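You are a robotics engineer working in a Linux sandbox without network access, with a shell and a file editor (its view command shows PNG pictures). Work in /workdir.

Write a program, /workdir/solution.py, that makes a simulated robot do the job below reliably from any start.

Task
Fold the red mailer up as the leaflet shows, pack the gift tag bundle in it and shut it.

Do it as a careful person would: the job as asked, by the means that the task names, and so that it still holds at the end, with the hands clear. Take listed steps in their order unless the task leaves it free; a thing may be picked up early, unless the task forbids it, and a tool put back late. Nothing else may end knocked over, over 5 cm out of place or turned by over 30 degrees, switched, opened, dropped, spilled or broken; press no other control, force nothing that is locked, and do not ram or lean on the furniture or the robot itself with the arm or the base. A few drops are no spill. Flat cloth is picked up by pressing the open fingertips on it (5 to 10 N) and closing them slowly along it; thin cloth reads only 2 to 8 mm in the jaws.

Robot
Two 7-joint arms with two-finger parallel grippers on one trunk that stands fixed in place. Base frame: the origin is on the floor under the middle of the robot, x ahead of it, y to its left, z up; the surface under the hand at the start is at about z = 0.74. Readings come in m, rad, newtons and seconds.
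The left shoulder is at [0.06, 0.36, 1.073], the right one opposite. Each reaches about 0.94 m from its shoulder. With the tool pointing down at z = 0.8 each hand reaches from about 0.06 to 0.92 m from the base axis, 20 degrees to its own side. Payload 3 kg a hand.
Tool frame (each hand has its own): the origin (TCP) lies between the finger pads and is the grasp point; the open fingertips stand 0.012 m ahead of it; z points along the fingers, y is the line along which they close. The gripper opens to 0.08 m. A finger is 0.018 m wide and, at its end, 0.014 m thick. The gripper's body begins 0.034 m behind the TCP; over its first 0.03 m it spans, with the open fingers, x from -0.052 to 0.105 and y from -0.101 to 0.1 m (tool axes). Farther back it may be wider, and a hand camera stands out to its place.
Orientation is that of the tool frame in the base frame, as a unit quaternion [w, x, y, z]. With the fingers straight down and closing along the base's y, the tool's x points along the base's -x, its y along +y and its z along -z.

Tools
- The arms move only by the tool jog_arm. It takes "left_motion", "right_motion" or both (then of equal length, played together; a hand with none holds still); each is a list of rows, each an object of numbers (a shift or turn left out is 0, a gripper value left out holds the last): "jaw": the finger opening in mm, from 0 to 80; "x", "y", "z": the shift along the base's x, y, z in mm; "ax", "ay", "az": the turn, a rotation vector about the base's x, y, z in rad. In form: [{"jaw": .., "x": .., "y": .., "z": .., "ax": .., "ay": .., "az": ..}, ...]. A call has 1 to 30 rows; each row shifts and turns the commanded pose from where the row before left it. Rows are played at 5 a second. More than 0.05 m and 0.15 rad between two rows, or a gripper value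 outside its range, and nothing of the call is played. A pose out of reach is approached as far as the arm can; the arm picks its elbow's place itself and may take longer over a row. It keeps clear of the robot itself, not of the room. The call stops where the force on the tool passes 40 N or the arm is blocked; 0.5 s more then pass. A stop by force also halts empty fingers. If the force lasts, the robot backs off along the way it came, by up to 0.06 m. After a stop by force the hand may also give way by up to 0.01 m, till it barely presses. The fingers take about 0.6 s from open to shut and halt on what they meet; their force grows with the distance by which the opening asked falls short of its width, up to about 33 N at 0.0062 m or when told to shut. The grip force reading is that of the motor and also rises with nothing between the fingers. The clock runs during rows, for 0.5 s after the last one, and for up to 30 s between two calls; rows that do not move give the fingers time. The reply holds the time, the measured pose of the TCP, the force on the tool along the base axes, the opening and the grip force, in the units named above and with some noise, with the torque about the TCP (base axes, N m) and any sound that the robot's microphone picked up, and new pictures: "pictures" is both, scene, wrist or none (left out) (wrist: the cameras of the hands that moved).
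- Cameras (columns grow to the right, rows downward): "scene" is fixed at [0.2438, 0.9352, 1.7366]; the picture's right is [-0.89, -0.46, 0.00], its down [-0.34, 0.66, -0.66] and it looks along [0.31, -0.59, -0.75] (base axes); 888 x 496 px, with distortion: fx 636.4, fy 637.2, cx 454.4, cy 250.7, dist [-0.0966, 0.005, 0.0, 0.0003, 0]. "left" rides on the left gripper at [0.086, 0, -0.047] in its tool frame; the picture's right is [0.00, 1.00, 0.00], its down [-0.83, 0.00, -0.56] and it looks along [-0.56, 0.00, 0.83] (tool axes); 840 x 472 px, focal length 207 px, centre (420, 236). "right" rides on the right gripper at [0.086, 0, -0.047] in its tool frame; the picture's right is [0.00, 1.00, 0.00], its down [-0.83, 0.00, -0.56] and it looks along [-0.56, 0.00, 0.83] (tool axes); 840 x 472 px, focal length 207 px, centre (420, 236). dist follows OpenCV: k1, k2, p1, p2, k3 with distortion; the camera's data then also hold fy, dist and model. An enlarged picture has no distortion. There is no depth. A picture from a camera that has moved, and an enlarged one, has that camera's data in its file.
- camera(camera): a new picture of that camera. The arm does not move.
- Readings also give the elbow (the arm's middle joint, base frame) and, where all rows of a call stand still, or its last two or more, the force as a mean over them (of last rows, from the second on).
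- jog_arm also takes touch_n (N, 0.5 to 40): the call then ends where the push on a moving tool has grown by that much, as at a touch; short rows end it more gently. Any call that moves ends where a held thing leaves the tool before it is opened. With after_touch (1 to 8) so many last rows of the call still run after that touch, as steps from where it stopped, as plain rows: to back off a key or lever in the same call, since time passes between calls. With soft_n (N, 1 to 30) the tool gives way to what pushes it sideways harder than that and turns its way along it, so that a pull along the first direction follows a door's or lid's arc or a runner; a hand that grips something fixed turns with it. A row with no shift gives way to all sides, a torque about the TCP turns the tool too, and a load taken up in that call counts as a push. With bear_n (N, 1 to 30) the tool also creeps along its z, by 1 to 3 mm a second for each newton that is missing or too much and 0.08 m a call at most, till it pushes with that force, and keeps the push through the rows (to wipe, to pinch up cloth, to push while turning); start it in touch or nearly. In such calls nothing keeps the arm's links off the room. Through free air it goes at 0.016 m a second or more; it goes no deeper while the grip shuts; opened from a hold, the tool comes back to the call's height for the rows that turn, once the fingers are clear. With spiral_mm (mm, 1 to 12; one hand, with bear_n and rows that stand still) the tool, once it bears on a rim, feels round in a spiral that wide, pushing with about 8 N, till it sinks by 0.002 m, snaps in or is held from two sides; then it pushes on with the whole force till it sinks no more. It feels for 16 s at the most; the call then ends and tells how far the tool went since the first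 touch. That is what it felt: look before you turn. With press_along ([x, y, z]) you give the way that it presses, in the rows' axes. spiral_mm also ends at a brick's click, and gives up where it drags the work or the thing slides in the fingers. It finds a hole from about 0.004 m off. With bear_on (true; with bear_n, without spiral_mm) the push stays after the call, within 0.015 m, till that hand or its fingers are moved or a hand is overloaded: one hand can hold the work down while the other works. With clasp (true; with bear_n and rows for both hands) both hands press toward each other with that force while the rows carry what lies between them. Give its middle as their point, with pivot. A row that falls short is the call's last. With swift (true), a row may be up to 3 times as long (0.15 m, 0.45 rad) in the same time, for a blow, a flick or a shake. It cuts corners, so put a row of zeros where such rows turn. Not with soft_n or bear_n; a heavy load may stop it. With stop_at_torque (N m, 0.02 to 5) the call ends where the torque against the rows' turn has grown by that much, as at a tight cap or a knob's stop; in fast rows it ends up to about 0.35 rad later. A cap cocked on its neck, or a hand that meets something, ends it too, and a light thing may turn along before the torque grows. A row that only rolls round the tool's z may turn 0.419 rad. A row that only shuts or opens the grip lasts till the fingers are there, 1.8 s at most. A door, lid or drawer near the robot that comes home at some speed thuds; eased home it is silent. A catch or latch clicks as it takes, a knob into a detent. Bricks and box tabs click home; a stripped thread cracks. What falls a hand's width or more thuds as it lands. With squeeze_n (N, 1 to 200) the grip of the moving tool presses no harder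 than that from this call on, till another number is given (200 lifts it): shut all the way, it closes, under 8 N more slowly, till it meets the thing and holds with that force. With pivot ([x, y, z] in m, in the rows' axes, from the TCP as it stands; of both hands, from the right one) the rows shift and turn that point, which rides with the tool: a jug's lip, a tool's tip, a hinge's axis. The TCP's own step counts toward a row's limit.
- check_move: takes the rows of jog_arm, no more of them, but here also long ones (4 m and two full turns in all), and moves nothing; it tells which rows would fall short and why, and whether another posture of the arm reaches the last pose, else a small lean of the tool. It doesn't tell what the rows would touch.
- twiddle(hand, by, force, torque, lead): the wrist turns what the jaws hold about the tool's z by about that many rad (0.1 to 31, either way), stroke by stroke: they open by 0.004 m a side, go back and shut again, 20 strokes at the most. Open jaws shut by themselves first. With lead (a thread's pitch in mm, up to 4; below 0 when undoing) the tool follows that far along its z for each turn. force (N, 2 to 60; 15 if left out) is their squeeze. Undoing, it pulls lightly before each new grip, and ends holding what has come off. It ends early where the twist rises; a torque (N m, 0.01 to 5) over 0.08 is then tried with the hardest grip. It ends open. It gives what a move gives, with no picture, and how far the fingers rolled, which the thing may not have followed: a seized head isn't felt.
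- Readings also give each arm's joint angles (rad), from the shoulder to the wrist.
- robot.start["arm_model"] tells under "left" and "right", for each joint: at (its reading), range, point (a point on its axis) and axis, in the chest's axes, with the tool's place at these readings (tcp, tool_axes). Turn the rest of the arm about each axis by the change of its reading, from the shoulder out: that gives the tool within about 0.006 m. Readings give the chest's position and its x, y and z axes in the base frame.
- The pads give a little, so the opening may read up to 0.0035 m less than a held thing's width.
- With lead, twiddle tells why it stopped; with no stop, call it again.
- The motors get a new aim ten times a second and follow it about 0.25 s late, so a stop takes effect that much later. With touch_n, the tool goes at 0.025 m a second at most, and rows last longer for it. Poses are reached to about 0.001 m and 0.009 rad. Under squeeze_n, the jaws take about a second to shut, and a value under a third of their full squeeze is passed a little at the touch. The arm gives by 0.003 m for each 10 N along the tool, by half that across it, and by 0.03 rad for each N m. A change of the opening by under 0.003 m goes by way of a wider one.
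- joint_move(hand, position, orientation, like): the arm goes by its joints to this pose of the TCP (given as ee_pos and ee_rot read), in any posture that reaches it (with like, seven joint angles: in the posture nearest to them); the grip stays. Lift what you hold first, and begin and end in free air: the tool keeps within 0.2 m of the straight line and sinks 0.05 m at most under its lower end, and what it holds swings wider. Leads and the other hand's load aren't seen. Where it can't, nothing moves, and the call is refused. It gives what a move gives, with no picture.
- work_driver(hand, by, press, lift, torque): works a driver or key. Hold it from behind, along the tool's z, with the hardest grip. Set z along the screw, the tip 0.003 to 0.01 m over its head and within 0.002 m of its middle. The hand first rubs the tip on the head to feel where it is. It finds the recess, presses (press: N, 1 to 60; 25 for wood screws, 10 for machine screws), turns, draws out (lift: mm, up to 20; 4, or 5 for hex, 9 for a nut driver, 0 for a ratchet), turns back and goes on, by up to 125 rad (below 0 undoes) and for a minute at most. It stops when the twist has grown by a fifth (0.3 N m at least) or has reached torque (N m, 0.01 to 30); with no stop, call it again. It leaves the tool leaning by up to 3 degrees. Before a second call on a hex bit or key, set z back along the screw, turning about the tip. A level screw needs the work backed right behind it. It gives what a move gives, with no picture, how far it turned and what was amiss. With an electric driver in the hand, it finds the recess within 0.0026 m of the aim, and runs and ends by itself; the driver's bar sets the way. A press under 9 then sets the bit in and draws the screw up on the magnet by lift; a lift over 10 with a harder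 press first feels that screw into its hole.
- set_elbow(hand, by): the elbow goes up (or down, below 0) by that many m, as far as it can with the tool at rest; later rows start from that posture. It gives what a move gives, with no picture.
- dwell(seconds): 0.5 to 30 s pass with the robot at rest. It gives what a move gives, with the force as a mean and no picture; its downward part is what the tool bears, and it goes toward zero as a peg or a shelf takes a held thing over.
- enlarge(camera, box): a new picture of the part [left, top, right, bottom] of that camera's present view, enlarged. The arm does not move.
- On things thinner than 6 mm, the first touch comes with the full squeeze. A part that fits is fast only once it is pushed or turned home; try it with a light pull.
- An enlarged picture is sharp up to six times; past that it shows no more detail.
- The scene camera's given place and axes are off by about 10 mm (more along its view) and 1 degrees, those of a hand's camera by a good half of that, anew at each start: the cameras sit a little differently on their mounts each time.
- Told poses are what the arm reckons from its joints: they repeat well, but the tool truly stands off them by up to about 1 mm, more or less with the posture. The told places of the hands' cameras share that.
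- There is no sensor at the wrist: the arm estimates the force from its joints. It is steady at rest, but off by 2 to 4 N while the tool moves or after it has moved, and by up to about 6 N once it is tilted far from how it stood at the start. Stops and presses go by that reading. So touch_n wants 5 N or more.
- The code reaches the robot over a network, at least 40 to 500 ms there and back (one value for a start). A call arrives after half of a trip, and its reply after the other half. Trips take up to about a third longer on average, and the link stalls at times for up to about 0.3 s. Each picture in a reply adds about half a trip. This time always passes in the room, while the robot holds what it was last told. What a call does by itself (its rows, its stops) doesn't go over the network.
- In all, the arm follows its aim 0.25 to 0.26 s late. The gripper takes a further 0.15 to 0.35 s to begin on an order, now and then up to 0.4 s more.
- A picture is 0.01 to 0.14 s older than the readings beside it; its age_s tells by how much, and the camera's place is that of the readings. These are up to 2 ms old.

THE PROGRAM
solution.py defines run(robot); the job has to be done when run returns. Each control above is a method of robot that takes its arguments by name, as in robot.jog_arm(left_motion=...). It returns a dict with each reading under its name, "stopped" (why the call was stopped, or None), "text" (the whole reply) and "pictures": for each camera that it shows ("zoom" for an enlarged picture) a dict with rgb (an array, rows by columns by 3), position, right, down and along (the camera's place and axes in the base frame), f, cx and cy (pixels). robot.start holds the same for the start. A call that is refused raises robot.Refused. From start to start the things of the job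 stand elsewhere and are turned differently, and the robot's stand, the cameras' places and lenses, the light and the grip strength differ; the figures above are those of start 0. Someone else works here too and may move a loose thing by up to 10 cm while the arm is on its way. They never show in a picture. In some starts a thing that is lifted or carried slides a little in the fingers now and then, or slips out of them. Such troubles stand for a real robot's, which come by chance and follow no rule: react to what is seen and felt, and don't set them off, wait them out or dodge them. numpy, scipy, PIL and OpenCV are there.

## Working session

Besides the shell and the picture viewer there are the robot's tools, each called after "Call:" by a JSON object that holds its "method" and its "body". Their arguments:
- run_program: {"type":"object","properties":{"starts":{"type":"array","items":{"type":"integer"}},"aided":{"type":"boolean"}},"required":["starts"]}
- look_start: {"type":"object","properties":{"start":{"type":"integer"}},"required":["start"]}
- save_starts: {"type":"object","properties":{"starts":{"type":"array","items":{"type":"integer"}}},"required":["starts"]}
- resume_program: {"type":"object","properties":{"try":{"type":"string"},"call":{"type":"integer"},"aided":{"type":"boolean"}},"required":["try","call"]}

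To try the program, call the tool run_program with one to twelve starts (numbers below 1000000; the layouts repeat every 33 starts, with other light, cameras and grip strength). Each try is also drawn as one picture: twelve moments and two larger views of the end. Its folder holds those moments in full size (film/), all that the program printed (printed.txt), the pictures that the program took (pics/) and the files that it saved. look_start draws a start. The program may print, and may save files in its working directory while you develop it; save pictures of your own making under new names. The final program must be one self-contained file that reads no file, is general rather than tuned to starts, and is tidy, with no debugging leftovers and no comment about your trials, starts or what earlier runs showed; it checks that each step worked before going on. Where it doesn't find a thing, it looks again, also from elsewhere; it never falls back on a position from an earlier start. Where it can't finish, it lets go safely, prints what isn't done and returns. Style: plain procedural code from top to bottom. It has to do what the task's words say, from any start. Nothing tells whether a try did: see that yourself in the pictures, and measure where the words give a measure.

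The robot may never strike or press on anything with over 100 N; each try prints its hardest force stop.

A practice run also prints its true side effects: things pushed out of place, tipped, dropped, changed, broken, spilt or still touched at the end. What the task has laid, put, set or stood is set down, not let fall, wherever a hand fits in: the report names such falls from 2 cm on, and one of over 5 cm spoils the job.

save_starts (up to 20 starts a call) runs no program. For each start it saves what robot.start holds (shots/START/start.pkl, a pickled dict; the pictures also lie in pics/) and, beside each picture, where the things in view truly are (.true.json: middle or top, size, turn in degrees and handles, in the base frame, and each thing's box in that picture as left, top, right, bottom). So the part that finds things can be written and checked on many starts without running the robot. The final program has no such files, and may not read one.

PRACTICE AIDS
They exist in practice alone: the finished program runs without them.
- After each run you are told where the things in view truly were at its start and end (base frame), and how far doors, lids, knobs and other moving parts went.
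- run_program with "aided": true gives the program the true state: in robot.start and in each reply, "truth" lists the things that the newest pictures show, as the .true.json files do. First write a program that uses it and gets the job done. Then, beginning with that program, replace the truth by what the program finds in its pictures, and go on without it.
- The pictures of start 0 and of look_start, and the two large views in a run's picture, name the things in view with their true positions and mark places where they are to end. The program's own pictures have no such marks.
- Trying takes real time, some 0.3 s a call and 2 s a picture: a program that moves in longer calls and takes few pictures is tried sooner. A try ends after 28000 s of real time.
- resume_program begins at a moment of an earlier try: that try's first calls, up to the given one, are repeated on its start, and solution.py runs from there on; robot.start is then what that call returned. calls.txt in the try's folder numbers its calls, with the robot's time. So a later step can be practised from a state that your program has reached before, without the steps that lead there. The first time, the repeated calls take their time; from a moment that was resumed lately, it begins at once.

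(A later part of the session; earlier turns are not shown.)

```bash
cd /workdir && wc -l src/*.py && cat src/a_core.py
```

```text
  196 src/a_core.py
  222 src/b_sight.py
  356 src/c_steps.py
  186 src/d_job.py
  960 total
"""Fold a roll-end mailer, pack the gift tag bundle in it and shut it.

Lengths are in mm and angles in degrees; heights count from the mat.  A pose on the mat is
(x, y, yaw).  Mailer axes: u runs along the front wall, v from the front wall to the lid.
"""
import itertools
import re

import cv2
import numpy as np
from scipy.optimize import least_squares
from scipy.spatial.transform import Rotation

MAT = 740.0                      # height of the mat in the base frame
HANDS = ('left', 'right')
SHOULDER = {'left': np.array([60, 360]), 'right': np.array([60, -360])}
REACH = 765                      # from a shoulder, along the mat, with the fingers straight down
REST = {'left': (610, 520, 135), 'right': (630, -330, -135)}
POSTURE = {'left': (-0.28, 0.18, 0, 2.1, 0, 0.86, -1.06), 'right': (0.05, 0.18, 0, 2.1, 0, 0.86, -0.73)}   # joints at REST, elbow up
NOSE = (-9, 0, 12)               # fingertip edge away from the hand camera (tool frame)
HEEL = (9, 0, 12)                # fingertip edge on the camera's side
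TIP = (0, 0, 12)
TCP = (0, 0, 0)

aim = {}                         # commanded (position, rotation) of each hand
now = {}                         # newest readings
heard = []                       # sounds picked up since the list was last cleared


class Unfinished(Exception):
    """The job cannot go on; the text says what is not done."""


class Blocked(Exception):
    """A move or a grip did not go as planned; the step has to be looked at again."""


# ---------------------------------------------------------------- moving

def turn(axis, degrees):
    return Rotation.from_euler(axis, degrees, degrees=True).as_matrix()


def wrap(degrees):
    return (degrees + 180) % 360 - 180


def place(pose, point):
    """A point given in the axes of a pose on the mat, in the base frame."""
    return np.array([pose[0], pose[1], MAT]) + turn('z', pose[2]) @ np.array(point, float)


def way(pose, point, az, lean=0, spot=TIP, jaw=None):
    """Waypoint that puts a spot of the tool on a point.

    The fingers point down with the camera toward az; lean tips the wrist toward the camera.
    """
    rot = turn('z', pose[2] + az) @ turn('y', lean) @ np.diag([1.0, -1, -1])
    return place(pose, point) - rot @ np.array(spot, float), rot, jaw


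def measured(hand):
    w, x, y, z = now[hand + '_ee_rot']
    return np.array(now[hand + '_ee_pos']) * 1000, Rotation.from_quat([x, y, z, w]).as_matrix()


def note(reply):
    now.update(reply)
    for sounds in re.findall(r'^heard:(.*)', reply['text'], re.MULTILINE):
        heard.extend(sound.strip() for sound in sounds.split(','))


def turn_between(start, end):
    return Rotation.from_matrix(end[1] @ start[1].T).as_rotvec()


def row_between(start, end):
    row = dict(zip(('x', 'y', 'z', 'ax', 'ay', 'az'), map(float, [*(end[0] - start[0]), *turn_between(start, end)])))
    return row if end[2] is None else dict(row, jaw=float(end[2]))


def move(robot, ways, step=45, spin=0.14, tries=3, **options):
    """Run one or both hands through their waypoints, by at most step mm and spin rad a row.

    A stop that has not pushed the hands off their course was only a knock, and the move goes on.
    """
    stations = {hand: [aim[hand]] for hand in ways}
    for goals in zip(*ways.values()):
        legs = [(path, path[-1], goal) for path, goal in zip(stations.values(), goals)]
        size = max(max(np.linalg.norm(end[0] - start[0]) / step, np.linalg.norm(turn_between(start, end)) / spin) for _, start, end in legs)
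        for share in np.linspace(0, 1, int(size - 1e-6) + 2)[1:]:
            for path, start, end in legs:
                path.append((start[0] + share * (end[0] - start[0]),
                             Rotation.from_rotvec(share * turn_between(start, end)).as_matrix() @ start[1], end[2]))
    for first in range(0, min(map(len, stations.values())) - 1, 30):
        parts = {hand: path[first:first + 31] for hand, path in stations.items()}
        note(robot.jog_arm(**{hand + '_motion': list(map(row_between, part, part[1:])) for hand, part in parts.items()}, **options))
        if now['stopped']:
            row = re.search(r'row (\d+)', now['stopped'])
            rest = {hand: path[first + (int(row[1]) if row else 1):] for hand, path in stations.items()}
            rest = {hand: rest.get(hand) or [shifted(hand, 0)] * min(map(len, rest.values())) for hand in HANDS}
            aim.update({hand: measured(hand) for hand in HANDS})
            on_course = step <= 12 and not options and all(np.linalg.norm(aim[hand][0] - rest[hand][0][0]) < step + 14 for hand in HANDS)
            if not tries or not (on_course or 'left the tool' in now['stopped']):
                raise Blocked
            return move(robot, rest, step / 2, spin, tries - 1)
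    aim.update({hand: path[-1][:2] for hand, path in stations.items()})
    if any(np.linalg.norm((measured(hand)[0] - aim[hand][0]) * (1, 1, 0.4)) > 15 for hand in ways):
        raise Blocked


def shifted(hand, shift, jaw=None):
    return aim[hand][0] + shift, aim[hand][1], jaw


def raised(hand, height):
    """The hand's present pose, lifted until the TCP is at least that high."""
    return shifted(hand, [0, 0, max(0.0, MAT + height - aim[hand][0][2])])


def bear_down(hand, depth, touch=None):
    """Waypoint that pushes on from a touch by depth, about 2 N for each mm, without skidding outward."""
    position, rot = (touch or aim[hand])[:2]
    inward = SHOULDER[hand] - position[:2]
    return position + depth * np.array([*(0.3 * inward / np.linalg.norm(inward)), -1]), rot, None


def swing(hand, goal):
    """Waypoints to a goal that turn the hand through the side its last joint can reach."""
    middle = 100 if hand == 'left' else -100
    start = aim[hand]
    headings = [middle + wrap(np.degrees(np.arctan2(-rot[0, 1], rot[1, 1])) + 180 - middle) for rot in (start[1], goal[1])]
    tilts = [Rotation.from_matrix(turn('z', -az) @ rot) for az, rot in zip(headings, (start[1], goal[1]))]
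    bend = (tilts[1] * tilts[0].inv()).as_rotvec()
    return [(start[0] + t * (goal[0] - start[0]),
             turn('z', headings[0] + t * (headings[1] - headings[0])) @ (Rotation.from_rotvec(t * bend) * tilts[0]).as_matrix(),
             goal[2]) for t in (1 / 3, 2 / 3, 1)]


def travel(robot, goals, height=225):
    """Up, across and turned, to above a waypoint for each hand."""
    if any(aim[hand][0][2] < MAT + height - 1 for hand in goals):
        move(robot, {hand: [shifted(hand, [0, 0, 4]), shifted(hand, [0, 0, 12]), raised(hand, height)] for hand in goals})
    aim.update({hand: measured(hand) for hand in goals if np.linalg.norm(measured(hand)[0] - aim[hand][0]) > 1.5})
    move(robot, {hand: swing(hand, (np.array([*goal[0][:2], max(goal[0][2], MAT + height)]), goal[1], goal[2]))
                 for hand, goal in goals.items()})


def park(robot, *hands):
    """Take the hands up and aside, open, and undo the drift of their elbows."""
    goals = {hand: way(REST[hand], (0, 0, 220), 0, jaw=80) for hand in hands}
    goals = {hand: goal for hand, goal in goals.items() if np.linalg.norm(goal[0] - aim[hand][0]) > 5}
    if goals:
        travel(robot, goals)
    for hand in hands:
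        if abs(np.subtract(now[hand + '_joint angles'], POSTURE[hand])).max() > 0.2:
            note(robot.joint_move(hand=hand, position=now[hand + '_ee_pos'], orientation=now[hand + '_ee_rot'], like=POSTURE[hand]))
            aim[hand] = measured(hand)


def let_go(robot, hand):
    move(robot, {hand: [shifted(hand, 0, 25)] * 3 + [shifted(hand, [0, 0, 40], 40)]})


def back_out(robot):
    """After a blocked move: open what may hold something, and draw the hands back the way their fingers point."""
    aim.update({hand: measured(hand) for hand in HANDS})
    for hand in sorted(HANDS, key=lambda hand: -now[hand + '_width']):
        try:
            if now[hand + '_width'] > 0.0007:
                move(robot, {hand: [shifted(hand, 0, 70)] * 4}, squeeze_n=200)
            move(robot, {hand: [shifted(hand, -50 * aim[hand][1][:, 2])]}, step=10)
        except Blocked:
            aim[hand] = measured(hand)


def attempt(robot, step, *details):
    """Do one step and take the hands aside; False if it was blocked."""
    try:
        step(robot, *details)
        park(robot, *HANDS)
        return True
    except Blocked:
        back_out(robot)
        park(robot, *HANDS)
        return False


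def until(done, count, fault):
    """Rounds of a loop that repeats a step, count times at most, until it has worked."""
    for _ in range(count):
        if done():
            return
        yield
    if not done():
        raise Unfinished(fault)
```

```bash
cd /workdir && cat src/c_steps.py
```

```text
# ---------------------------------------------------------------- shifting the mailer

def apart(pose, other):
    """How far the mailer's rim has to go from one pose to another."""
    return np.hypot(pose[0] - other[0], pose[1] - other[1]) + 2.8 * abs(wrap(pose[2] - other[2]))


def cage(pose, corner, leans, gap, heights=(0, 0)):
    """Waypoints that put the shut fingertips in opposite corners between an ear and a side wall."""
    ways = {}
    for hand, side, lean, height in zip(HANDS, (1, -1), leans, heights):
        sole = np.array([(x, y) for x in (0, 0 if lean else 18) for y in (-13.5, 13.5)]) @ turn('z', pose[2])[:2, :2]
        outward = side * np.array(corner)
        point = outward * (np.array([133.5, 51.5]) + gap - (outward * sole).min(0))
        ways[hand] = way(pose, (*point, height), 180 - pose[2], lean, HEEL, 0)
    return ways


def cage_in_reach(pose, corner, leans):
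    tips = [point[0][:2] for point in cage(pose, corner, leans, 6).values()]
    across = (tips[0][1] - tips[1][1]) / np.linalg.norm(tips[0] - tips[1])
    return across > 0.26 and all(np.linalg.norm(tip - SHOULDER[hand]) < REACH + 3.2 * lean and (not lean or tip[0] > 650)
                                 for hand, tip, lean in zip(HANDS, tips, leans))


def plan_stroke(box, goal, edge):
    """The corners, leans and course of the stroke that brings the blank nearest to a goal."""
    need = wrap(goal[2] - box[2])
    middle = (np.clip(610, edge + 110, edge + 155), goal[1])
    courses = [[box, (*middle, box[2] + twist / 2), (*middle, box[2] + twist), (*goal[:2], box[2] + twist)][:3 + (twist == need)]
               for twist in (need, 0.75 * need, 0.5 * need, 0.25 * need, 0)]
    if abs(need) < 12:
        courses.append([box, (*goal[:2], box[2] + need)])
    strokes = []
    for course, corner, leans in itertools.product(courses, itertools.product((1, -1), repeat=2), ((0, 0), (24, 0), (0, 24))):
        poses = [box] + [pose for start, end in zip(course, course[1:]) for pose in np.linspace(start, end, int(apart(start, end) // 30) + 2)[1:]]
        poses = list(itertools.takewhile(lambda pose: cage_in_reach(pose, corner, leans), poses))
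        if len(poses) > 1:
            left = apart(poses[-1], (*middle, goal[2])) + apart(poses[-1], goal) + 5 * abs(wrap(poses[-1][2] - goal[2]))
            strokes.append((left + max(leans) + len(poses), corner, leans, poses))
    if not strokes:
        raise Unfinished('the blank lies out of reach')
    return min(strokes, key=lambda stroke: stroke[0])[1:]


def slide_blank(robot, corner, leans, poses, edge):
    """Slide the flat blank through poses, caged between two fingertips that skim the mat."""
    box = poses[0]

    def go(pose, gap, *levels, step):
        stations = [cage(pose, corner, leans, gap, level * np.ones(2)) for level in levels]
        move(robot, {hand: [station[hand] for station in stations] for hand in HANDS}, step=step)
        return np.array([(measured(hand)[0] + measured(hand)[1] @ HEEL)[2] - MAT for hand in HANDS])
    start = cage(box, corner, leans, 12)
    travel(robot, start, 150)
    go(box, 12, 30, 6, step=45)
    floor = go(box, 12, -1.5, step=1.2)
    if max(floor) > 1.5:
        raise Blocked
    floor = np.where([start[hand][0][0] < edge + 15 for hand in HANDS], 0.1, floor)
    level = floor + 1.5
    for pose, gap in [(box, gap) for gap in (12, 9, 5)] + [(pose, 1.5) for pose in poses]:
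        height = go(pose, gap, level, step=6) - floor
        level = level + 0.7 - height + 0.3 * (height < 0.15)
    go(poses[-1], 6, 6, step=6)


def pinch_front_wall(robot, hand, box, u, az, lean=0, height=37):
    def at(z, jaw, v=-54):
        return way(box, (u, v, z), az, lean, TCP, jaw)
    travel(robot, {hand: at(0, 50, -75)})
    move(robot, {hand: [at(120, 50, -70), at(90, 50, -62), at(height, 50, -60), at(height, 25), at(height, 12)]}, step=25)
    move(robot, {hand: [at(height, 0)]})
    if now[hand + '_grip_force'] < 10 or not 0.0007 < now[hand + '_width'] < 0.004:
        raise Blocked


def release_front_wall(robot, hand):
    """Open an upright pinch; a wall that clings to a pad resists a dip, and is stripped off by a deeper one."""
    move(robot, {hand: [shifted(hand, 0, 20)] + [shifted(hand, 0, 30)] * 2 + [shifted(hand, [0, 0, -6])] * 2})
    for _ in range(3):
        if now[hand + '_wrist_force'][2] < 8:
            break
        move(robot, {hand: [shifted(hand, [0, 0, -4], jaw) for jaw in (30, 8, 8, 8, 30, 30, 30)]})


def carry(robot, box, goal, edge):
    """Slide the mailer to a goal by its front wall, turning it where it has room."""
    twist = wrap(goal[2] - box[2])
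    room = min(max(edge + 135, goal[0]), 680), min(goal[1], 180)
    course = [box, (*room, box[2] + 0.1 * twist), (*room, box[2] + 0.85 * twist)] if abs(twist) > 20 else [box]
    course.append((*goal[:2], box[2] + twist))
    poses = [pose for start, end in zip(course, course[1:]) for pose in np.linspace(start, end, int(apart(start, end) // 50) + 2)[1:]]
    pinch_front_wall(robot, 'right', box, -33, 0, 0, 35)
    move(robot, {'right': [way(pose, (-33, -54, 36), 0, spot=TCP) for pose in poses] + [way(poses[-1], (-33, -54, 35), 0, spot=TCP)]}, step=20)
    release_front_wall(robot, 'right')


# ---------------------------------------------------------------- folding

def press(robot, hand, box, point, az, lean, depth):
    """Set the open fingertips on the mailer's floor and push on."""
    def at(z):
        return way(box, (*point, z), az, lean, HEEL, 80)
    travel(robot, {hand: at(0)}, 150)
    move(robot, {hand: [at(40), at(10)]})
    move(robot, {hand: [at(4), at(1), bear_down(hand, depth, at(1))]}, step=3)


def raise_front_wall(robot, box):
    """The wall overhangs the table: hook it from below and bend it well past upright."""
    def at(v, z, lean=18):
        return way(box, (30, v, z), -90, lean, NOSE, 0)

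    def on(angle, radius=38):
        return at(-53.5 - radius * np.cos(np.radians(angle)), 0.8 + radius * np.sin(np.radians(angle)), 18 + max(0, angle - 60) / 15)
    press(robot, 'left', box, (-25, 20), 90, 24, 7)
    travel(robot, {'right': at(-118, 0)}, 100)
    move(robot, {'right': [at(-118, -24), at(-106, -24)]}, step=25)
    move(robot, {'right': [at(-101, -24), at(-96, -8), at(-91, 8), at(-86, 19), *map(on, (55, 70, 90, 115, 140))]}, step=6)
    move(robot, {'right': [on(150), on(156)] + [on(162)] * 15}, step=3)
    move(robot, {'right': [on(140), on(120), on(100, 39), on(80, 41), at(-85, 45), at(-110, 70)]}, step=12)


def raise_back_wall(robot, box):
    """The lid overhangs the table: plough under it, climb down to the wall and bend that."""
    def at(v, z, lean):
        return way(box, (-42, v, z), 90 - 10 * np.clip((v - 100) / 130, 0, 1), lean, NOSE, 0)

    def on(angle, radius, lean, hinge=53.5):
        return at(hinge + radius * np.cos(np.radians(angle)), 0.8 + radius * np.sin(np.radians(angle)), lean)

    def fence(v, z, lean=24):
        return way(box, (0, v, z), -90, lean, HEEL)
    press(robot, 'right', box, (0, -19), -90, 29, 10)
    travel(robot, {'left': at(272, 0, 45)}, 100)
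    move(robot, {'left': [at(272, 20, 45), at(272, -8, 45), at(258, -8, 45)]}, step=25)
    move(robot, {'left': [at(250, -8, 45), at(246, 4, 45), at(244, 25, 45)]}, step=4)
    move(robot, {'left': [*(on(angle, 191 - angle / 12, 45) for angle in range(15, 66, 10)), on(80, 184, 47),
                          on(78, 115, 47), at(84, 100, 32), at(88, 46, 32),
                          on(65, 47, 39), on(80, 47, 38), on(100, 46, 37), on(122, 45, 36), on(138, 44, 33)]}, step=12)
    move(robot, {'right': [shifted('right', [0, 0, 5]), fence(-25, 15, 29), fence(-46, 44, 26), fence(-52, 60), fence(-102, 60)]}, step=12)
    move(robot, {'right': [fence(-102, 8), fence(-82, 6)]}, step=20)
    move(robot, {'left': [on(150, 44, 26, 51)] + [on(158, 44, 26, 51)] * 20}, step=3)
    move(robot, {'left': [on(140, 44, 30, 51), on(120, 45, 33, 51), on(100, 45, 36, 51), on(80, 46, 38, 51),
                          at(95, 48, 38), at(140, 60, 38)]}, step=12)
    move(robot, {'right': [fence(-110, 12)]})


def mirrored(box, side, point, az, lean, spot=TIP, jaw=None):
    """Waypoint for the mailer's right side (1) or, mirrored, for its left side (-1)."""
    return way(box, (side * point[0], *point[1:]), az if side > 0 else 180 - az, lean, (spot[0], side * spot[1], spot[2]), jaw)


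def hands_for(side):
    """The hand that works on a side of the mailer, and the one that holds."""
    return ('right', 'left') if side > 0 else ('left', 'right')


def fold_ears(robot, box, side):
    """Push the front and the back ear of a side in over the floor, well past square."""
    hand, holder = hands_for(side)

    def front(u, v):
        return mirrored(box, side, (u, v, 30), 0, 30, (-9, -40, 12), 80)

    def back(u, v, az, lean=30, z=26):
        return mirrored(box, side, (u, v, z), az, lean, (0, 47, 12), 80)
    pinch_front_wall(robot, holder, box, -59 * side, 90 + 90 * side, 33)
    travel(robot, {hand: front(112, -95)})
    move(robot, {hand: [front(112, -95)]})
    move(robot, {hand: [front(112, -62), front(108, -42), front(95, -30), front(80, -22), front(64, -25), front(54, -33), front(50, -41)]}, step=10)
    move(robot, {hand: [front(54, -30), front(66, -20), front(95, -20), front(140, -20),
                        back(165, 30, -45), back(165, 92, -45), back(120, 92, -45)]}, step=30)
    move(robot, {hand: [back(122, 70, -45), back(121, 50, -55), back(112, 32, -65), back(97, 21, -72, 26), back(80, 18, -76, 24),
                        back(63, 24, -78, 22), back(57, 29, -78, 22)]}, step=10)
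    move(robot, {hand: [back(63, 22, -78, 22), back(80, 17, -76, 24), back(110, 17, -70, 26), back(150, 5, -60, 28), back(160, 0, -60, 28, 70)]}, step=20)
    let_go(robot, holder)


def rock_mailer(robot, box, side):
    """Tip the mailer over a side crease and back, which leaves that side flap standing off the mat."""
    holder = hands_for(side)[1]
    grip, crease = aim[holder], place(box, (85.85 * side, 0, 0.8))

    def rocked(angle):
        rot = turn('z', box[2]) @ turn('y', side * angle) @ turn('z', -box[2])
        return crease + rot @ (grip[0] - crease) - [0, 0, angle / 12], rot @ grip[1], None
    move(robot, {holder: [rocked(angle) for angle in (7, 15, 25, 35, 45, 55, 62, 62, 62, 62, 45, 30, 15, 2)]}, step=20)
    move(robot, {holder: [(*grip, 12)] * 5})
    move(robot, {holder: [(*grip, 0)] * 2})


def right_back_wall(robot, box, side):
    """Draw the lid forward: a back wall that leans away lifts its ear into the side wall's fold."""
    hand = hands_for(side)[0]

    def at(v, z):
        return mirrored(box, side, (55, v, z), 0, 40, jaw=80)
    travel(robot, {hand: at(108, 225)})
    move(robot, {hand: [at(108, 172)]})
    move(robot, {hand: [at(-5, 172)] * 4 + [at(65, 172), at(65, 230)]}, step=12)


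def roll_side_wall(robot, box, side, curled):
    """Swing the side flap up, then over the ears and down inside; a curled flap needs a tighter arc."""
    hand = hands_for(side)[0]

    def at(u, z, az=0, lean=30, jaw=0):
        return mirrored(box, side, (u, -12, z), az, lean, (0, jaw / 2 + 7, 12), jaw)
    if curled:
        rise = [at(140, 18), at(118, 24), at(104, 38), at(97, 52, -15, 30, 20), at(92, 64, -25, 30, 46), at(81, 70, -35, 28, 46)]
    else:
        rise = [at(178, 20), at(168, 38), at(154, 56), at(137, 71), at(118, 79, -15, 30, 20), at(97, 80, -25, 30, 46), at(81, 77, -35, 28, 46)]
    travel(robot, {hand: at(260, 18)}, 120)
    move(robot, {hand: [at(225, 18), at(195, 18)]}, step=30)
    move(robot, {hand: rise + [at(66, 70, -55, 22, 46), at(55, 61, -75, 14, 46), *(at(u, z, -90, 5, 46) for u, z in ((50, 54), (48, 42), (48, 34)))]}, step=8)
    for jaw, z in ((35, 32), (35, 24), (32, 17), (27, 12), (20, 13), (13, 14), (0, 15)):
        move(robot, {hand: [mirrored(box, side, (min(83.6, 88 - jaw / 2), -12, z), -90, 0, jaw=jaw)] * 2}, step=4)


def lock_side_wall(robot, box, side):
    """Press the ridge down with the palm, the wall between the pads, until both tabs click."""
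    hand = hands_for(side)[0]

    def astride(z, jaw):
        return mirrored(box, side, (83.6, -12, z), -90, 0, jaw=jaw)
    for depth in (3, 6, 9, 12) + (3, 6, 9, 12, 15, 18) * 2:
        if depth == 3:
            move(robot, {hand: [astride(15, 0)] * 2 + [astride(15, 9)] * 3}, squeeze_n=200)
        move(robot, {hand: [(*bear_down(hand, depth, astride(8, 9))[:2], 9)] * 2}, step=4, squeeze_n=200)
        if heard.count('click') < 2:
            move(robot, {hand: [shifted(hand, 0, 0)] * 2}, squeeze_n=8)
        if heard.count('click') >= 2:
            break
    move(robot, {hand: [astride(8, 60)] * 4 + [astride(100, 60)]}, squeeze_n=200)


def close_side(robot, box, side, standing, first):
    holder = hands_for(side)[1]
    pinch_front_wall(robot, holder, box, -59 * side, 90 + 90 * side, 33)
    if standing < 15:
        rock_mailer(robot, box, side)
        box = (*place(box, (2 * side, 0, 0))[:2], box[2])
    move(robot, {holder: [bear_down(holder, 3)]}, step=4)
    if first:
        right_back_wall(robot, box, side)
    roll_side_wall(robot, box, side, standing > 35)
    move(robot, {holder: [bear_down(holder, -3)]})
    lock_side_wall(robot, box, side)
    let_go(robot, holder)


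def fold_wing(robot, box, side):
    """Swing a lid wing round with one fingertip, then squeeze it flat so that it stays square."""
    hand, holder = hands_for(side)

    def at(u, v, z=102, jaw=80):
        return mirrored(box, side, (u, v, z), 0, 62, (0, jaw / 2, 12), jaw)

    def on(angle):
        return at(80 + 29 * np.cos(np.radians(angle)), 57 - 29 * np.sin(np.radians(angle)))
    pinch_front_wall(robot, holder, box, -33 * side, 90 + 90 * side, 0, 35)
    travel(robot, {hand: at(165, 88, 170)})
    move(robot, {hand: [at(165, 88), at(110, 88)]}, step=25)
    move(robot, {hand: [on(angle) for angle in range(0, 141, 20)]}, step=7)
    for v, jaw in ((41, 50), (46, 28), (51, 13), (56, 0)):
        move(robot, {hand: [at(55, v, jaw=jaw)] * 3})
    move(robot, {hand: [at(55, 56, jaw=0)] * 5})
    doubled = now[hand + '_width'] > 0.003
    move(robot, {hand: [at(55, 42, jaw=30)] * 2 + [at(60, 20, jaw=70)] * 2})
    move(robot, {hand: [at(80, 2), at(115, 0), at(165, 0)]}, step=14)
    release_front_wall(robot, holder)
    if not doubled:
        raise Blocked


def shut_lid(robot, box):
    """Lower the lid, bend the tuck flap over the front wall, lift it in behind that and press."""
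    def front(v, z, lean=30):
        return way(box, (0, v, z), -90, lean, NOSE, 80)

    def back(v, z, lean, spot=NOSE):
        return way(box, (0, v, z), 90, lean, spot, 80)

    def on(angle):
        return back(53.5 - 37 * np.cos(np.radians(angle)), 51.6 + 37 * np.sin(np.radians(angle)), 26 + angle / 4.5)

    def hinge(lean, depth):
        return bear_down('left', depth, back(49, 52, lean, (6, 0, 12)))
    travel(robot, {'left': back(110, 0, 47), 'right': front(-135, 0, 40)})
    move(robot, {'left': [back(110, 88, 47), back(90, 88, 47), back(75, 88, 47)],
                 'right': [front(-135, 42, 40), front(-70, 42, 40), front(-56, 42, 40)]}, step=20)
    move(robot, {'left': [on(angle) for angle in (95, 80, 65, 50, 38)]}, step=5)
    move(robot, {'right': [front(-135, 42, 40), front(-135, 80)]})
    move(robot, {'left': [on(angle) for angle in (25, 12, 8)]}, step=4)
    move(robot, {'right': [front(-78, 90), front(-78, 58)]}, step=20)
    move(robot, {'left': [shifted('left', [0, 0, 12]), hinge(38, -12), hinge(38, 0)]}, step=10)
    move(robot, {'left': [hinge(38, 7)]}, step=3)
    move(robot, {'right': [front(-78, 48), front(-76, 38), front(-71, 31), front(-63, 30), front(-58, 40), front(-56, 51), front(-54, 62),
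                           front(-51, 72), front(-47, 79)]}, step=4)
    move(robot, {'right': [front(-44, 77), front(-44, 77), front(-46, 66)]}, step=3)
    move(robot, {'left': [hinge(30, 10), hinge(21, 10)]}, step=3, spin=0.07)
    move(robot, {'right': [front(-48, 61), front(-56, 62), front(-66, 64)]}, step=4)
    move(robot, {'left': [hinge(21, 0), hinge(24, -10), back(90, 110, 30)], 'right': [front(-66, 70), front(-66, 85), front(-66, 105)]}, step=15)
    press_lid(robot, box)


def press_lid(robot, box):
    def at(z):
        return way(box, (0, -42, z), -90, 20, HEEL, 80)
    travel(robot, {'right': at(0)}, 110)
    move(robot, {'right': [at(90), at(56)]}, step=5)
    move(robot, {'right': [at(50)] + [at(47)] * 10 + [at(60)]}, step=3)


# ---------------------------------------------------------------- the bundle

def draw_bundle_in(robot, bundle):
    """Draw a far bundle toward the shoulder with the fingertips on its top."""
    inward = SHOULDER['right'] - bundle[:2]
    pose = (*bundle[:2], np.degrees(np.arctan2(inward[1], inward[0])))

    def at(along, z):
        return way(pose, (along, 0, z), 0, 33, HEEL, 0)
    travel(robot, {'right': at(5, 0)}, 90)
    move(robot, {'right': [at(5, 32)]}, step=20)
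    move(robot, {'right': [at(5, 21), at(6, 18)]}, step=3)
    move(robot, {'right': [at(np.linalg.norm(inward) - REACH + 50, 19)]}, step=6)


def over_bundle(bundle, z, jaw=None):
    return way(bundle, (0, 0, z), 180, 4, jaw=jaw)


def move_bundle(robot, bundle, edge, route, height, floor):
    """Take the bundle across its width, carry it along a route at a height and set it down."""
    travel(robot, {'right': over_bundle(bundle, 0, 80)}, 120)
    seen = find_bundle(photograph(robot), edge, bundle, 40)
    if seen is None:
        raise Blocked
    seen[2] = bundle[2] + wrap(2 * (seen[2] - bundle[2])) / 2
    move(robot, {'right': [over_bundle(seen, 34)]}, step=25)
    move(robot, {'right': [over_bundle(seen, 9)]}, step=5, touch_n=12)
    move(robot, {'right': [over_bundle(seen, 9, 55)] * 2 + [over_bundle(seen, 9, 0)] * 2}, squeeze_n=20)
    for pose in route:
        if not 0.044 < now['right_width'] < 0.053:
            raise Blocked
        travel(robot, {'right': over_bundle(pose, 0)}, height)
    move(robot, {'right': [over_bundle(pose, floor + 20)]}, step=20)
    move(robot, {'right': [over_bundle(pose, floor + 8.5)]}, step=4, touch_n=12)
    move(robot, {'right': [shifted('right', [0, 0, 0], 66)] * 3}, squeeze_n=200)
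    move(robot, {'right': [over_bundle(pose, 110)]})
    travel(robot, {'right': over_bundle(route[0], 0)}, 120)
```

```bash
cd /workdir && cat src/d_job.py; cat dev/dry2.py
```

```text
# ---------------------------------------------------------------- looking

def photograph(robot):
    note(robot.camera(camera='right'))
    return make_view(now['pictures']['right'])


def look(robot, target, height, az):
    """Picture of the mat round a target, with the right hand's camera standing toward az of it."""
    spot = np.array(target[:2]) + (0.38 * height - 86) * turn('z', az)[:2, 0] - SHOULDER['right']
    spot = SHOULDER['right'] + spot * min(1, 710 / np.linalg.norm(spot))
    travel(robot, {'right': way((*spot, 0), (0, 0, height - 47), az, spot=TCP, jaw=80)})
    return photograph(robot)


def survey(robot):
    """Find the blank and the table's edge, and true up the camera on the blank from several sides."""
    for target in ((660, 0), (700, 150), (600, -100)):
        views = [look(robot, target, 420, 180)]
        pose = search_mailer(views[0], {}, np.array(target), range(-180, 180, 6))
        views += [look(robot, pose, 300, -90), look(robot, (target[0] - 100, pose[1]), 400, 0), look(robot, pose, 275, -60)]
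        mount[:] = 0
        pose, _, share = fit_mailer(views, pose, {}, calibrate=True)
        edge = find_table_edge(views[2])
        if share > 0.8 and edge:
            return dict(pose=pose, folds={}, fixed={}), edge
    raise Unfinished('the blank or the edge of the table was not found; nothing is done')


def observe(robot, mailer, *outcomes, from_behind=False):
    """Measure the mailer's pose and folds; outcomes are the folds that the last step may have left."""
    pose = mailer['pose']
    for height, aside in ((300, 0), (300, 0), (420, 40), (300, -40), (420, -60), (300, 20)):
        views = [look(robot, pose, height, -110 + wrap(2 * (pose[2] + 110)) / 2 + aside)]
        if from_behind:
            views.append(look(robot, place(pose, (-15, 25, 0)), 275, pose[2] + 130))
        fits = []
        for outcome in (*outcomes, {}):
            folds = {**mailer['folds'], **outcome, **mailer['fixed']}
            rough = search_mailer(views[0], folds, np.array(pose[:2]), pose[2] + np.arange(-120, 121, 6))
            fit = fit_mailer(views, rough, folds, [name for name in folds if name not in mailer['fixed']])
            fits.append((sum(mismatch(view, *fit[:2]) for view in views), *fit))
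        _, found, folds, share = min(fits, key=lambda fit: fit[0])
        if share > 0.6 and apart(found, pose) < 90:
            mailer.update(pose=found, folds=folds)
            return park(robot, 'right')
        if share > 0.4:
            pose = found
    raise Unfinished('the mailer could not be made out')


def locate_bundle(robot, edge, about):
    """Look for the bundle where it should be, then over the whole mat."""
    for target, height, az, radius in ((about, 300, 180, 170), ((edge + 260, -100), 420, 180, 330), ((edge + 220, -200), 420, -90, 330),
                                       ((edge + 220, 150), 420, -90, 350)):
        bundle = find_bundle(look(robot, target, height, az), edge, target, radius)
        if bundle is not None:
            return bundle
    raise Unfinished('the gift tag bundle was not found')


def fetch_bundle(robot, edge, bundle, route, height, floor):
    """Move the bundle, drawing it into reach first if need be, and see where it lies then."""
    if np.linalg.norm(bundle[:2] - SHOULDER['right']) > REACH:
        attempt(robot, draw_bundle_in, bundle)
        return locate_bundle(robot, edge, bundle)
    moved = attempt(robot, move_bundle, bundle, edge, route, height, floor)
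    return locate_bundle(robot, edge, route[-1] if moved else bundle)


# ---------------------------------------------------------------- the job

def station(name, edge):
    """Where the mailer has to lie for a step, so that both arms have room and reach."""
    return {'front': (edge + 59, 335 - edge / 2, -90), 'back': (edge + 100, np.interp(edge, (350, 450, 550), (295, 145, 80)), 24),
            'sides': (np.clip(640, edge + 130, edge + 240), 15, -90), 'lid': (edge + 165, 15, 0)}[name]


def lies_at(mailer, goal, along_x=8, along_y=22, twist=5):
    pose = mailer['pose']
    return abs(pose[0] - goal[0]) < along_x and abs(pose[1] - goal[1]) < along_y and abs(wrap(pose[2] - goal[2])) < twist


def fold(mailer, name):
    return mailer['folds'].get(name, 0)


def carry_to(robot, mailer, goal, edge, *limits):
    for _ in until(lambda: lies_at(mailer, goal, *limits), 3, 'the mailer could not be shifted'):
        if attempt(robot, carry, mailer['pose'], goal, edge):
            mailer['pose'] = goal
        observe(robot, mailer)


def clear_bundle(robot, mailer, edge):
    """Set the bundle aside if it lies where the blank has to turn; returns where it is."""
    corners = np.vstack(panel_corners(mailer['pose'], {}))
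    aside = np.array([edge + 60, min(-245, corners[corners[:, 0] < edge + 150, 1].min(initial=0) - 60), 0])
    bundle = locate_bundle(robot, edge, (edge + 280, mailer['pose'][1] - 230))
    for _ in until(lambda: bundle[0] < aside[0] + 30 and bundle[1] < aside[1] + 20, 5, 'the bundle could not be moved out of the way'):
        bundle = fetch_bundle(robot, edge, bundle, [aside], 45, 0)
    return bundle


def fold_up(robot, mailer, edge):
    """Leaflet steps 2 to 5: front and back wall, the four ears, one side wall, the other."""
    goal = station('front', edge)
    for _ in until(lambda: fold(mailer, 'front') > 65, 3, 'the front wall is not up'):
        for _ in until(lambda: lies_at(mailer, goal) or fold(mailer, 'front') > 10, 7, 'the blank could not be slid to the edge'):
            stroke = plan_stroke(mailer['pose'], goal, edge)
            if attempt(robot, slide_blank, *stroke, edge):
                mailer['pose'] = stroke[2][-1]
            observe(robot, mailer)
        attempt(robot, raise_front_wall, mailer['pose'])
        observe(robot, mailer, {'front': 80}, {'front': 40})
    for _ in until(lambda: fold(mailer, 'back') > 68, 3, 'the back wall is not up'):
        carry_to(robot, mailer, station('back', edge), edge)
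        attempt(robot, raise_back_wall, mailer['pose'])
        observe(robot, mailer, {'back': 80, 'lid': 0, 'flap': 0}, {'back': 40, 'lid': 0, 'flap': 0})
    goal = station('sides', edge)
    for side in (1, -1):
        front, back = ('front ear', side), ('back ear', side)
        for _ in until(lambda: min(fold(mailer, front), fold(mailer, back)) > 45, 3, 'the ears are not folded in'):
            carry_to(robot, mailer, goal, edge, 18, 25, 8)
            attempt(robot, fold_ears, mailer['pose'], side)
            observe(robot, mailer, {front: 70, back: 70}, {front: 70}, {back: 70})
    for side in (-1, 1):
        wall = [(name, side) for name in ('outer', 'ridge', 'inner')]
        heard.clear()
        for _ in until(lambda: wall[0] in mailer['fixed'], 3, 'a side wall is not locked'):
            carry_to(robot, mailer, goal, edge, 18, 25, 8)
            attempt(robot, close_side, mailer['pose'], side, fold(mailer, wall[0]), side < 0)
            if heard.count('click') >= 2:
                mailer['fixed'].update(dict.fromkeys([*wall, ('front ear', side), ('back ear', side), 'front'], 90))
            observe(robot, mailer, *(dict.fromkeys(wall, angle) for angle in (90, 45)), {wall[0]: 25})


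def pack(robot, mailer, edge, bundle):
    def inside():
        u, v = (bundle[:2] - mailer['pose'][:2]) @ turn('z', mailer['pose'][2])[:2, :2]
        room = np.array([72, 49.5]) - abs(turn('z', bundle[2] - mailer['pose'][2])[:2, :2]) @ (40.5, 24.5)
        return abs(u) < room[0] and abs(v) < room[1]
    bundle = locate_bundle(robot, edge, bundle)
    for _ in until(inside, 5, 'the gift tag bundle is not in the mailer'):
        box = mailer['pose']
        route = [(*place(box, point)[:2], box[2] + 90) for point in ((260, -30, 0), (0, 0, 0))]
        bundle = fetch_bundle(robot, edge, bundle, route, 84, 1.6)
        observe(robot, mailer)


def shut(robot, mailer, edge):
    """Leaflet steps 6 and 7: the wings, then the lid with its tuck flap."""
    for side in (1, -1):
        wing = ('wing', side)
        for _ in until(lambda: wing in mailer['fixed'], 3, 'a wing of the lid is not folded'):
            carry_to(robot, mailer, station('sides', edge), edge, 18, 35, 8)
            if attempt(robot, fold_wing, mailer['pose'], side):
                mailer['fixed'][wing] = 97
            observe(robot, mailer, {wing: 60})
    for _ in until(lambda: fold(mailer, 'lid') > 85 and fold(mailer, 'flap') > 65, 4, 'the lid is not shut'):
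        carry_to(robot, mailer, station('lid', edge), edge, 30, 40, 12)
        attempt(robot, shut_lid, mailer['pose'])
        observe(robot, mailer, *({'back': 90, 'lid': lid, 'flap': flap} for lid, flap in ((90, 90), (85, 40), (72, 95), (50, 60), (25, 25))),
                from_behind=True)


def run(robot):
    note(robot.start)
    aim.update({hand: measured(hand) for hand in HANDS})
    left = ['folding', 'packing', 'shutting']
    try:
        park(robot, 'left')
        mailer, edge = survey(robot)
        bundle = clear_bundle(robot, mailer, edge)
        observe(robot, mailer)
        fold_up(robot, mailer, edge)
        left.pop(0)
        pack(robot, mailer, edge, bundle)
        left.pop(0)
        shut(robot, mailer, edge)
        print('The mailer is folded, packed and shut.')
    except (Unfinished, Blocked, robot.Refused) as fault:
        back_out(robot)
        print(f"Not done: {', '.join(left)} ({str(fault) or 'an arm was blocked'}).")
"""dry run of the whole job with ideal vision"""
import sys, glob, pickle, numpy as np
sys.path.insert(0, '/workdir/dev'); import dry
np.set_printoptions(precision=0, suppress=True, linewidth=200)
T = pickle.load(open('/workdir/dev/truth.pkl', 'rb')); P = pickle.load(open('/workdir/dev/poses.pkl', 'rb'))
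class R(dry.Dry):
    grip = {}
    def reply(s):
        r = super().reply()
        for h in s.q:
            if s.jaw[h] == 0: r[h + '_grip_force'] = 30; r[h + '_width'] = s.grip.get('w', 0.0035)
        r['text'] = 'heard: click, click'
        return r
    def jog_arm(s, **k):
        r = super().jog_arm(**k); fr = sys._getframe(1); names = []
        while fr and fr.f_code.co_name not in ('attempt', 'run'):
            if fr.f_code.co_name not in ('move', 'go'): names.append('%s:%d' % (fr.f_code.co_name, fr.f_lineno - fr.f_code.co_firstlineno))
            fr = fr.f_back
        s.report('<'.join(names[:3])); return r
def load():
    g = {}; exec(compile(''.join(open(f).read() for f in sorted(glob.glob('/workdir/src/*.py'))), 'sol', 'exec'), g); return g
def go(k, edge, box, bundle, verbose=False):
    print('----', k, edge, np.array(box), np.array(bundle)); g = load(); r = R(k, edge, None, verbose); W = dict(bundle=np.array(bundle, float))
    g['photograph'] = lambda robot: None
    def survey(robot):
        for a in (((660, 0), 420, 180), (box, 300, -90), ((560, box[1]), 400, 0), (box, 275, -60)): g['look'](robot, *a)
        return dict(pose=box, folds={}, fixed={}), edge
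    def observe(robot, m, *o, from_behind=False):
        g['look'](robot, m['pose'], 300, -110 + g['wrap'](2 * (m['pose'][2] + 110)) / 2)
        if from_behind: g['look'](robot, g['place'](m['pose'], (-15, 25, 0)), 275, m['pose'][2] + 130)
        g['park'](robot, 'right')
        if o: m['folds'].update(o[0])
        m['folds'].update(m['fixed'])
    att = g['attempt']
    def attempt(robot, step, *d):
        R.grip['w'] = 0.0486 if step.__name__ == 'move_bundle' else 0.0035
        if step.__name__ == 'move_bundle': pass
        ok = att(robot, step, *d)
        if step.__name__ == 'move_bundle': W['bundle'] = np.array(d[2][-1], float)
        if step.__name__ == 'draw_bundle_in':
            b = W['bundle']; inw = g['SHOULDER']['right'] - b[:2]; b[:2] += inw / np.linalg.norm(inw) * (np.linalg.norm(inw) - 765 + 45)
        if step.__name__ == 'slide_blank': print('   stroke', d[0], d[1], np.array(d[2][-1]), len(d[2]))
        if not ok: print('BLOCKED', step.__name__)
        if verbose is None: print(step.__name__, 't=%.0f' % r.t)
        return ok
    g.update(survey=survey, observe=observe, attempt=attempt, find_bundle=lambda *a: W['bundle'].copy())
    g['run'](r); print('t=%.0f calls %d' % (r.t, r.n)); return r
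if __name__ == '__main__':
    for k in map(int, sys.argv[1:]):
        print(T[k], P[k])
def step(name, edge, *d, k=15):
    g = load(); r = R(k, edge, None, False); r.report = lambda *a: None; R.grip['w'] = 0.0035
    g['note'](r.start); g['aim'].update({h: g['measured'](h) for h in g['HANDS']}); g['park'](r, 'left', 'right'); r.worst = {}
    ok = g['attempt'](r, g[name], *d)
    print(name, edge, *[np.array(x) for x in d], ok, ' '.join('%s=%s(%s)' % (k, *v) for k, v in r.worst.items()), flush=True)
```

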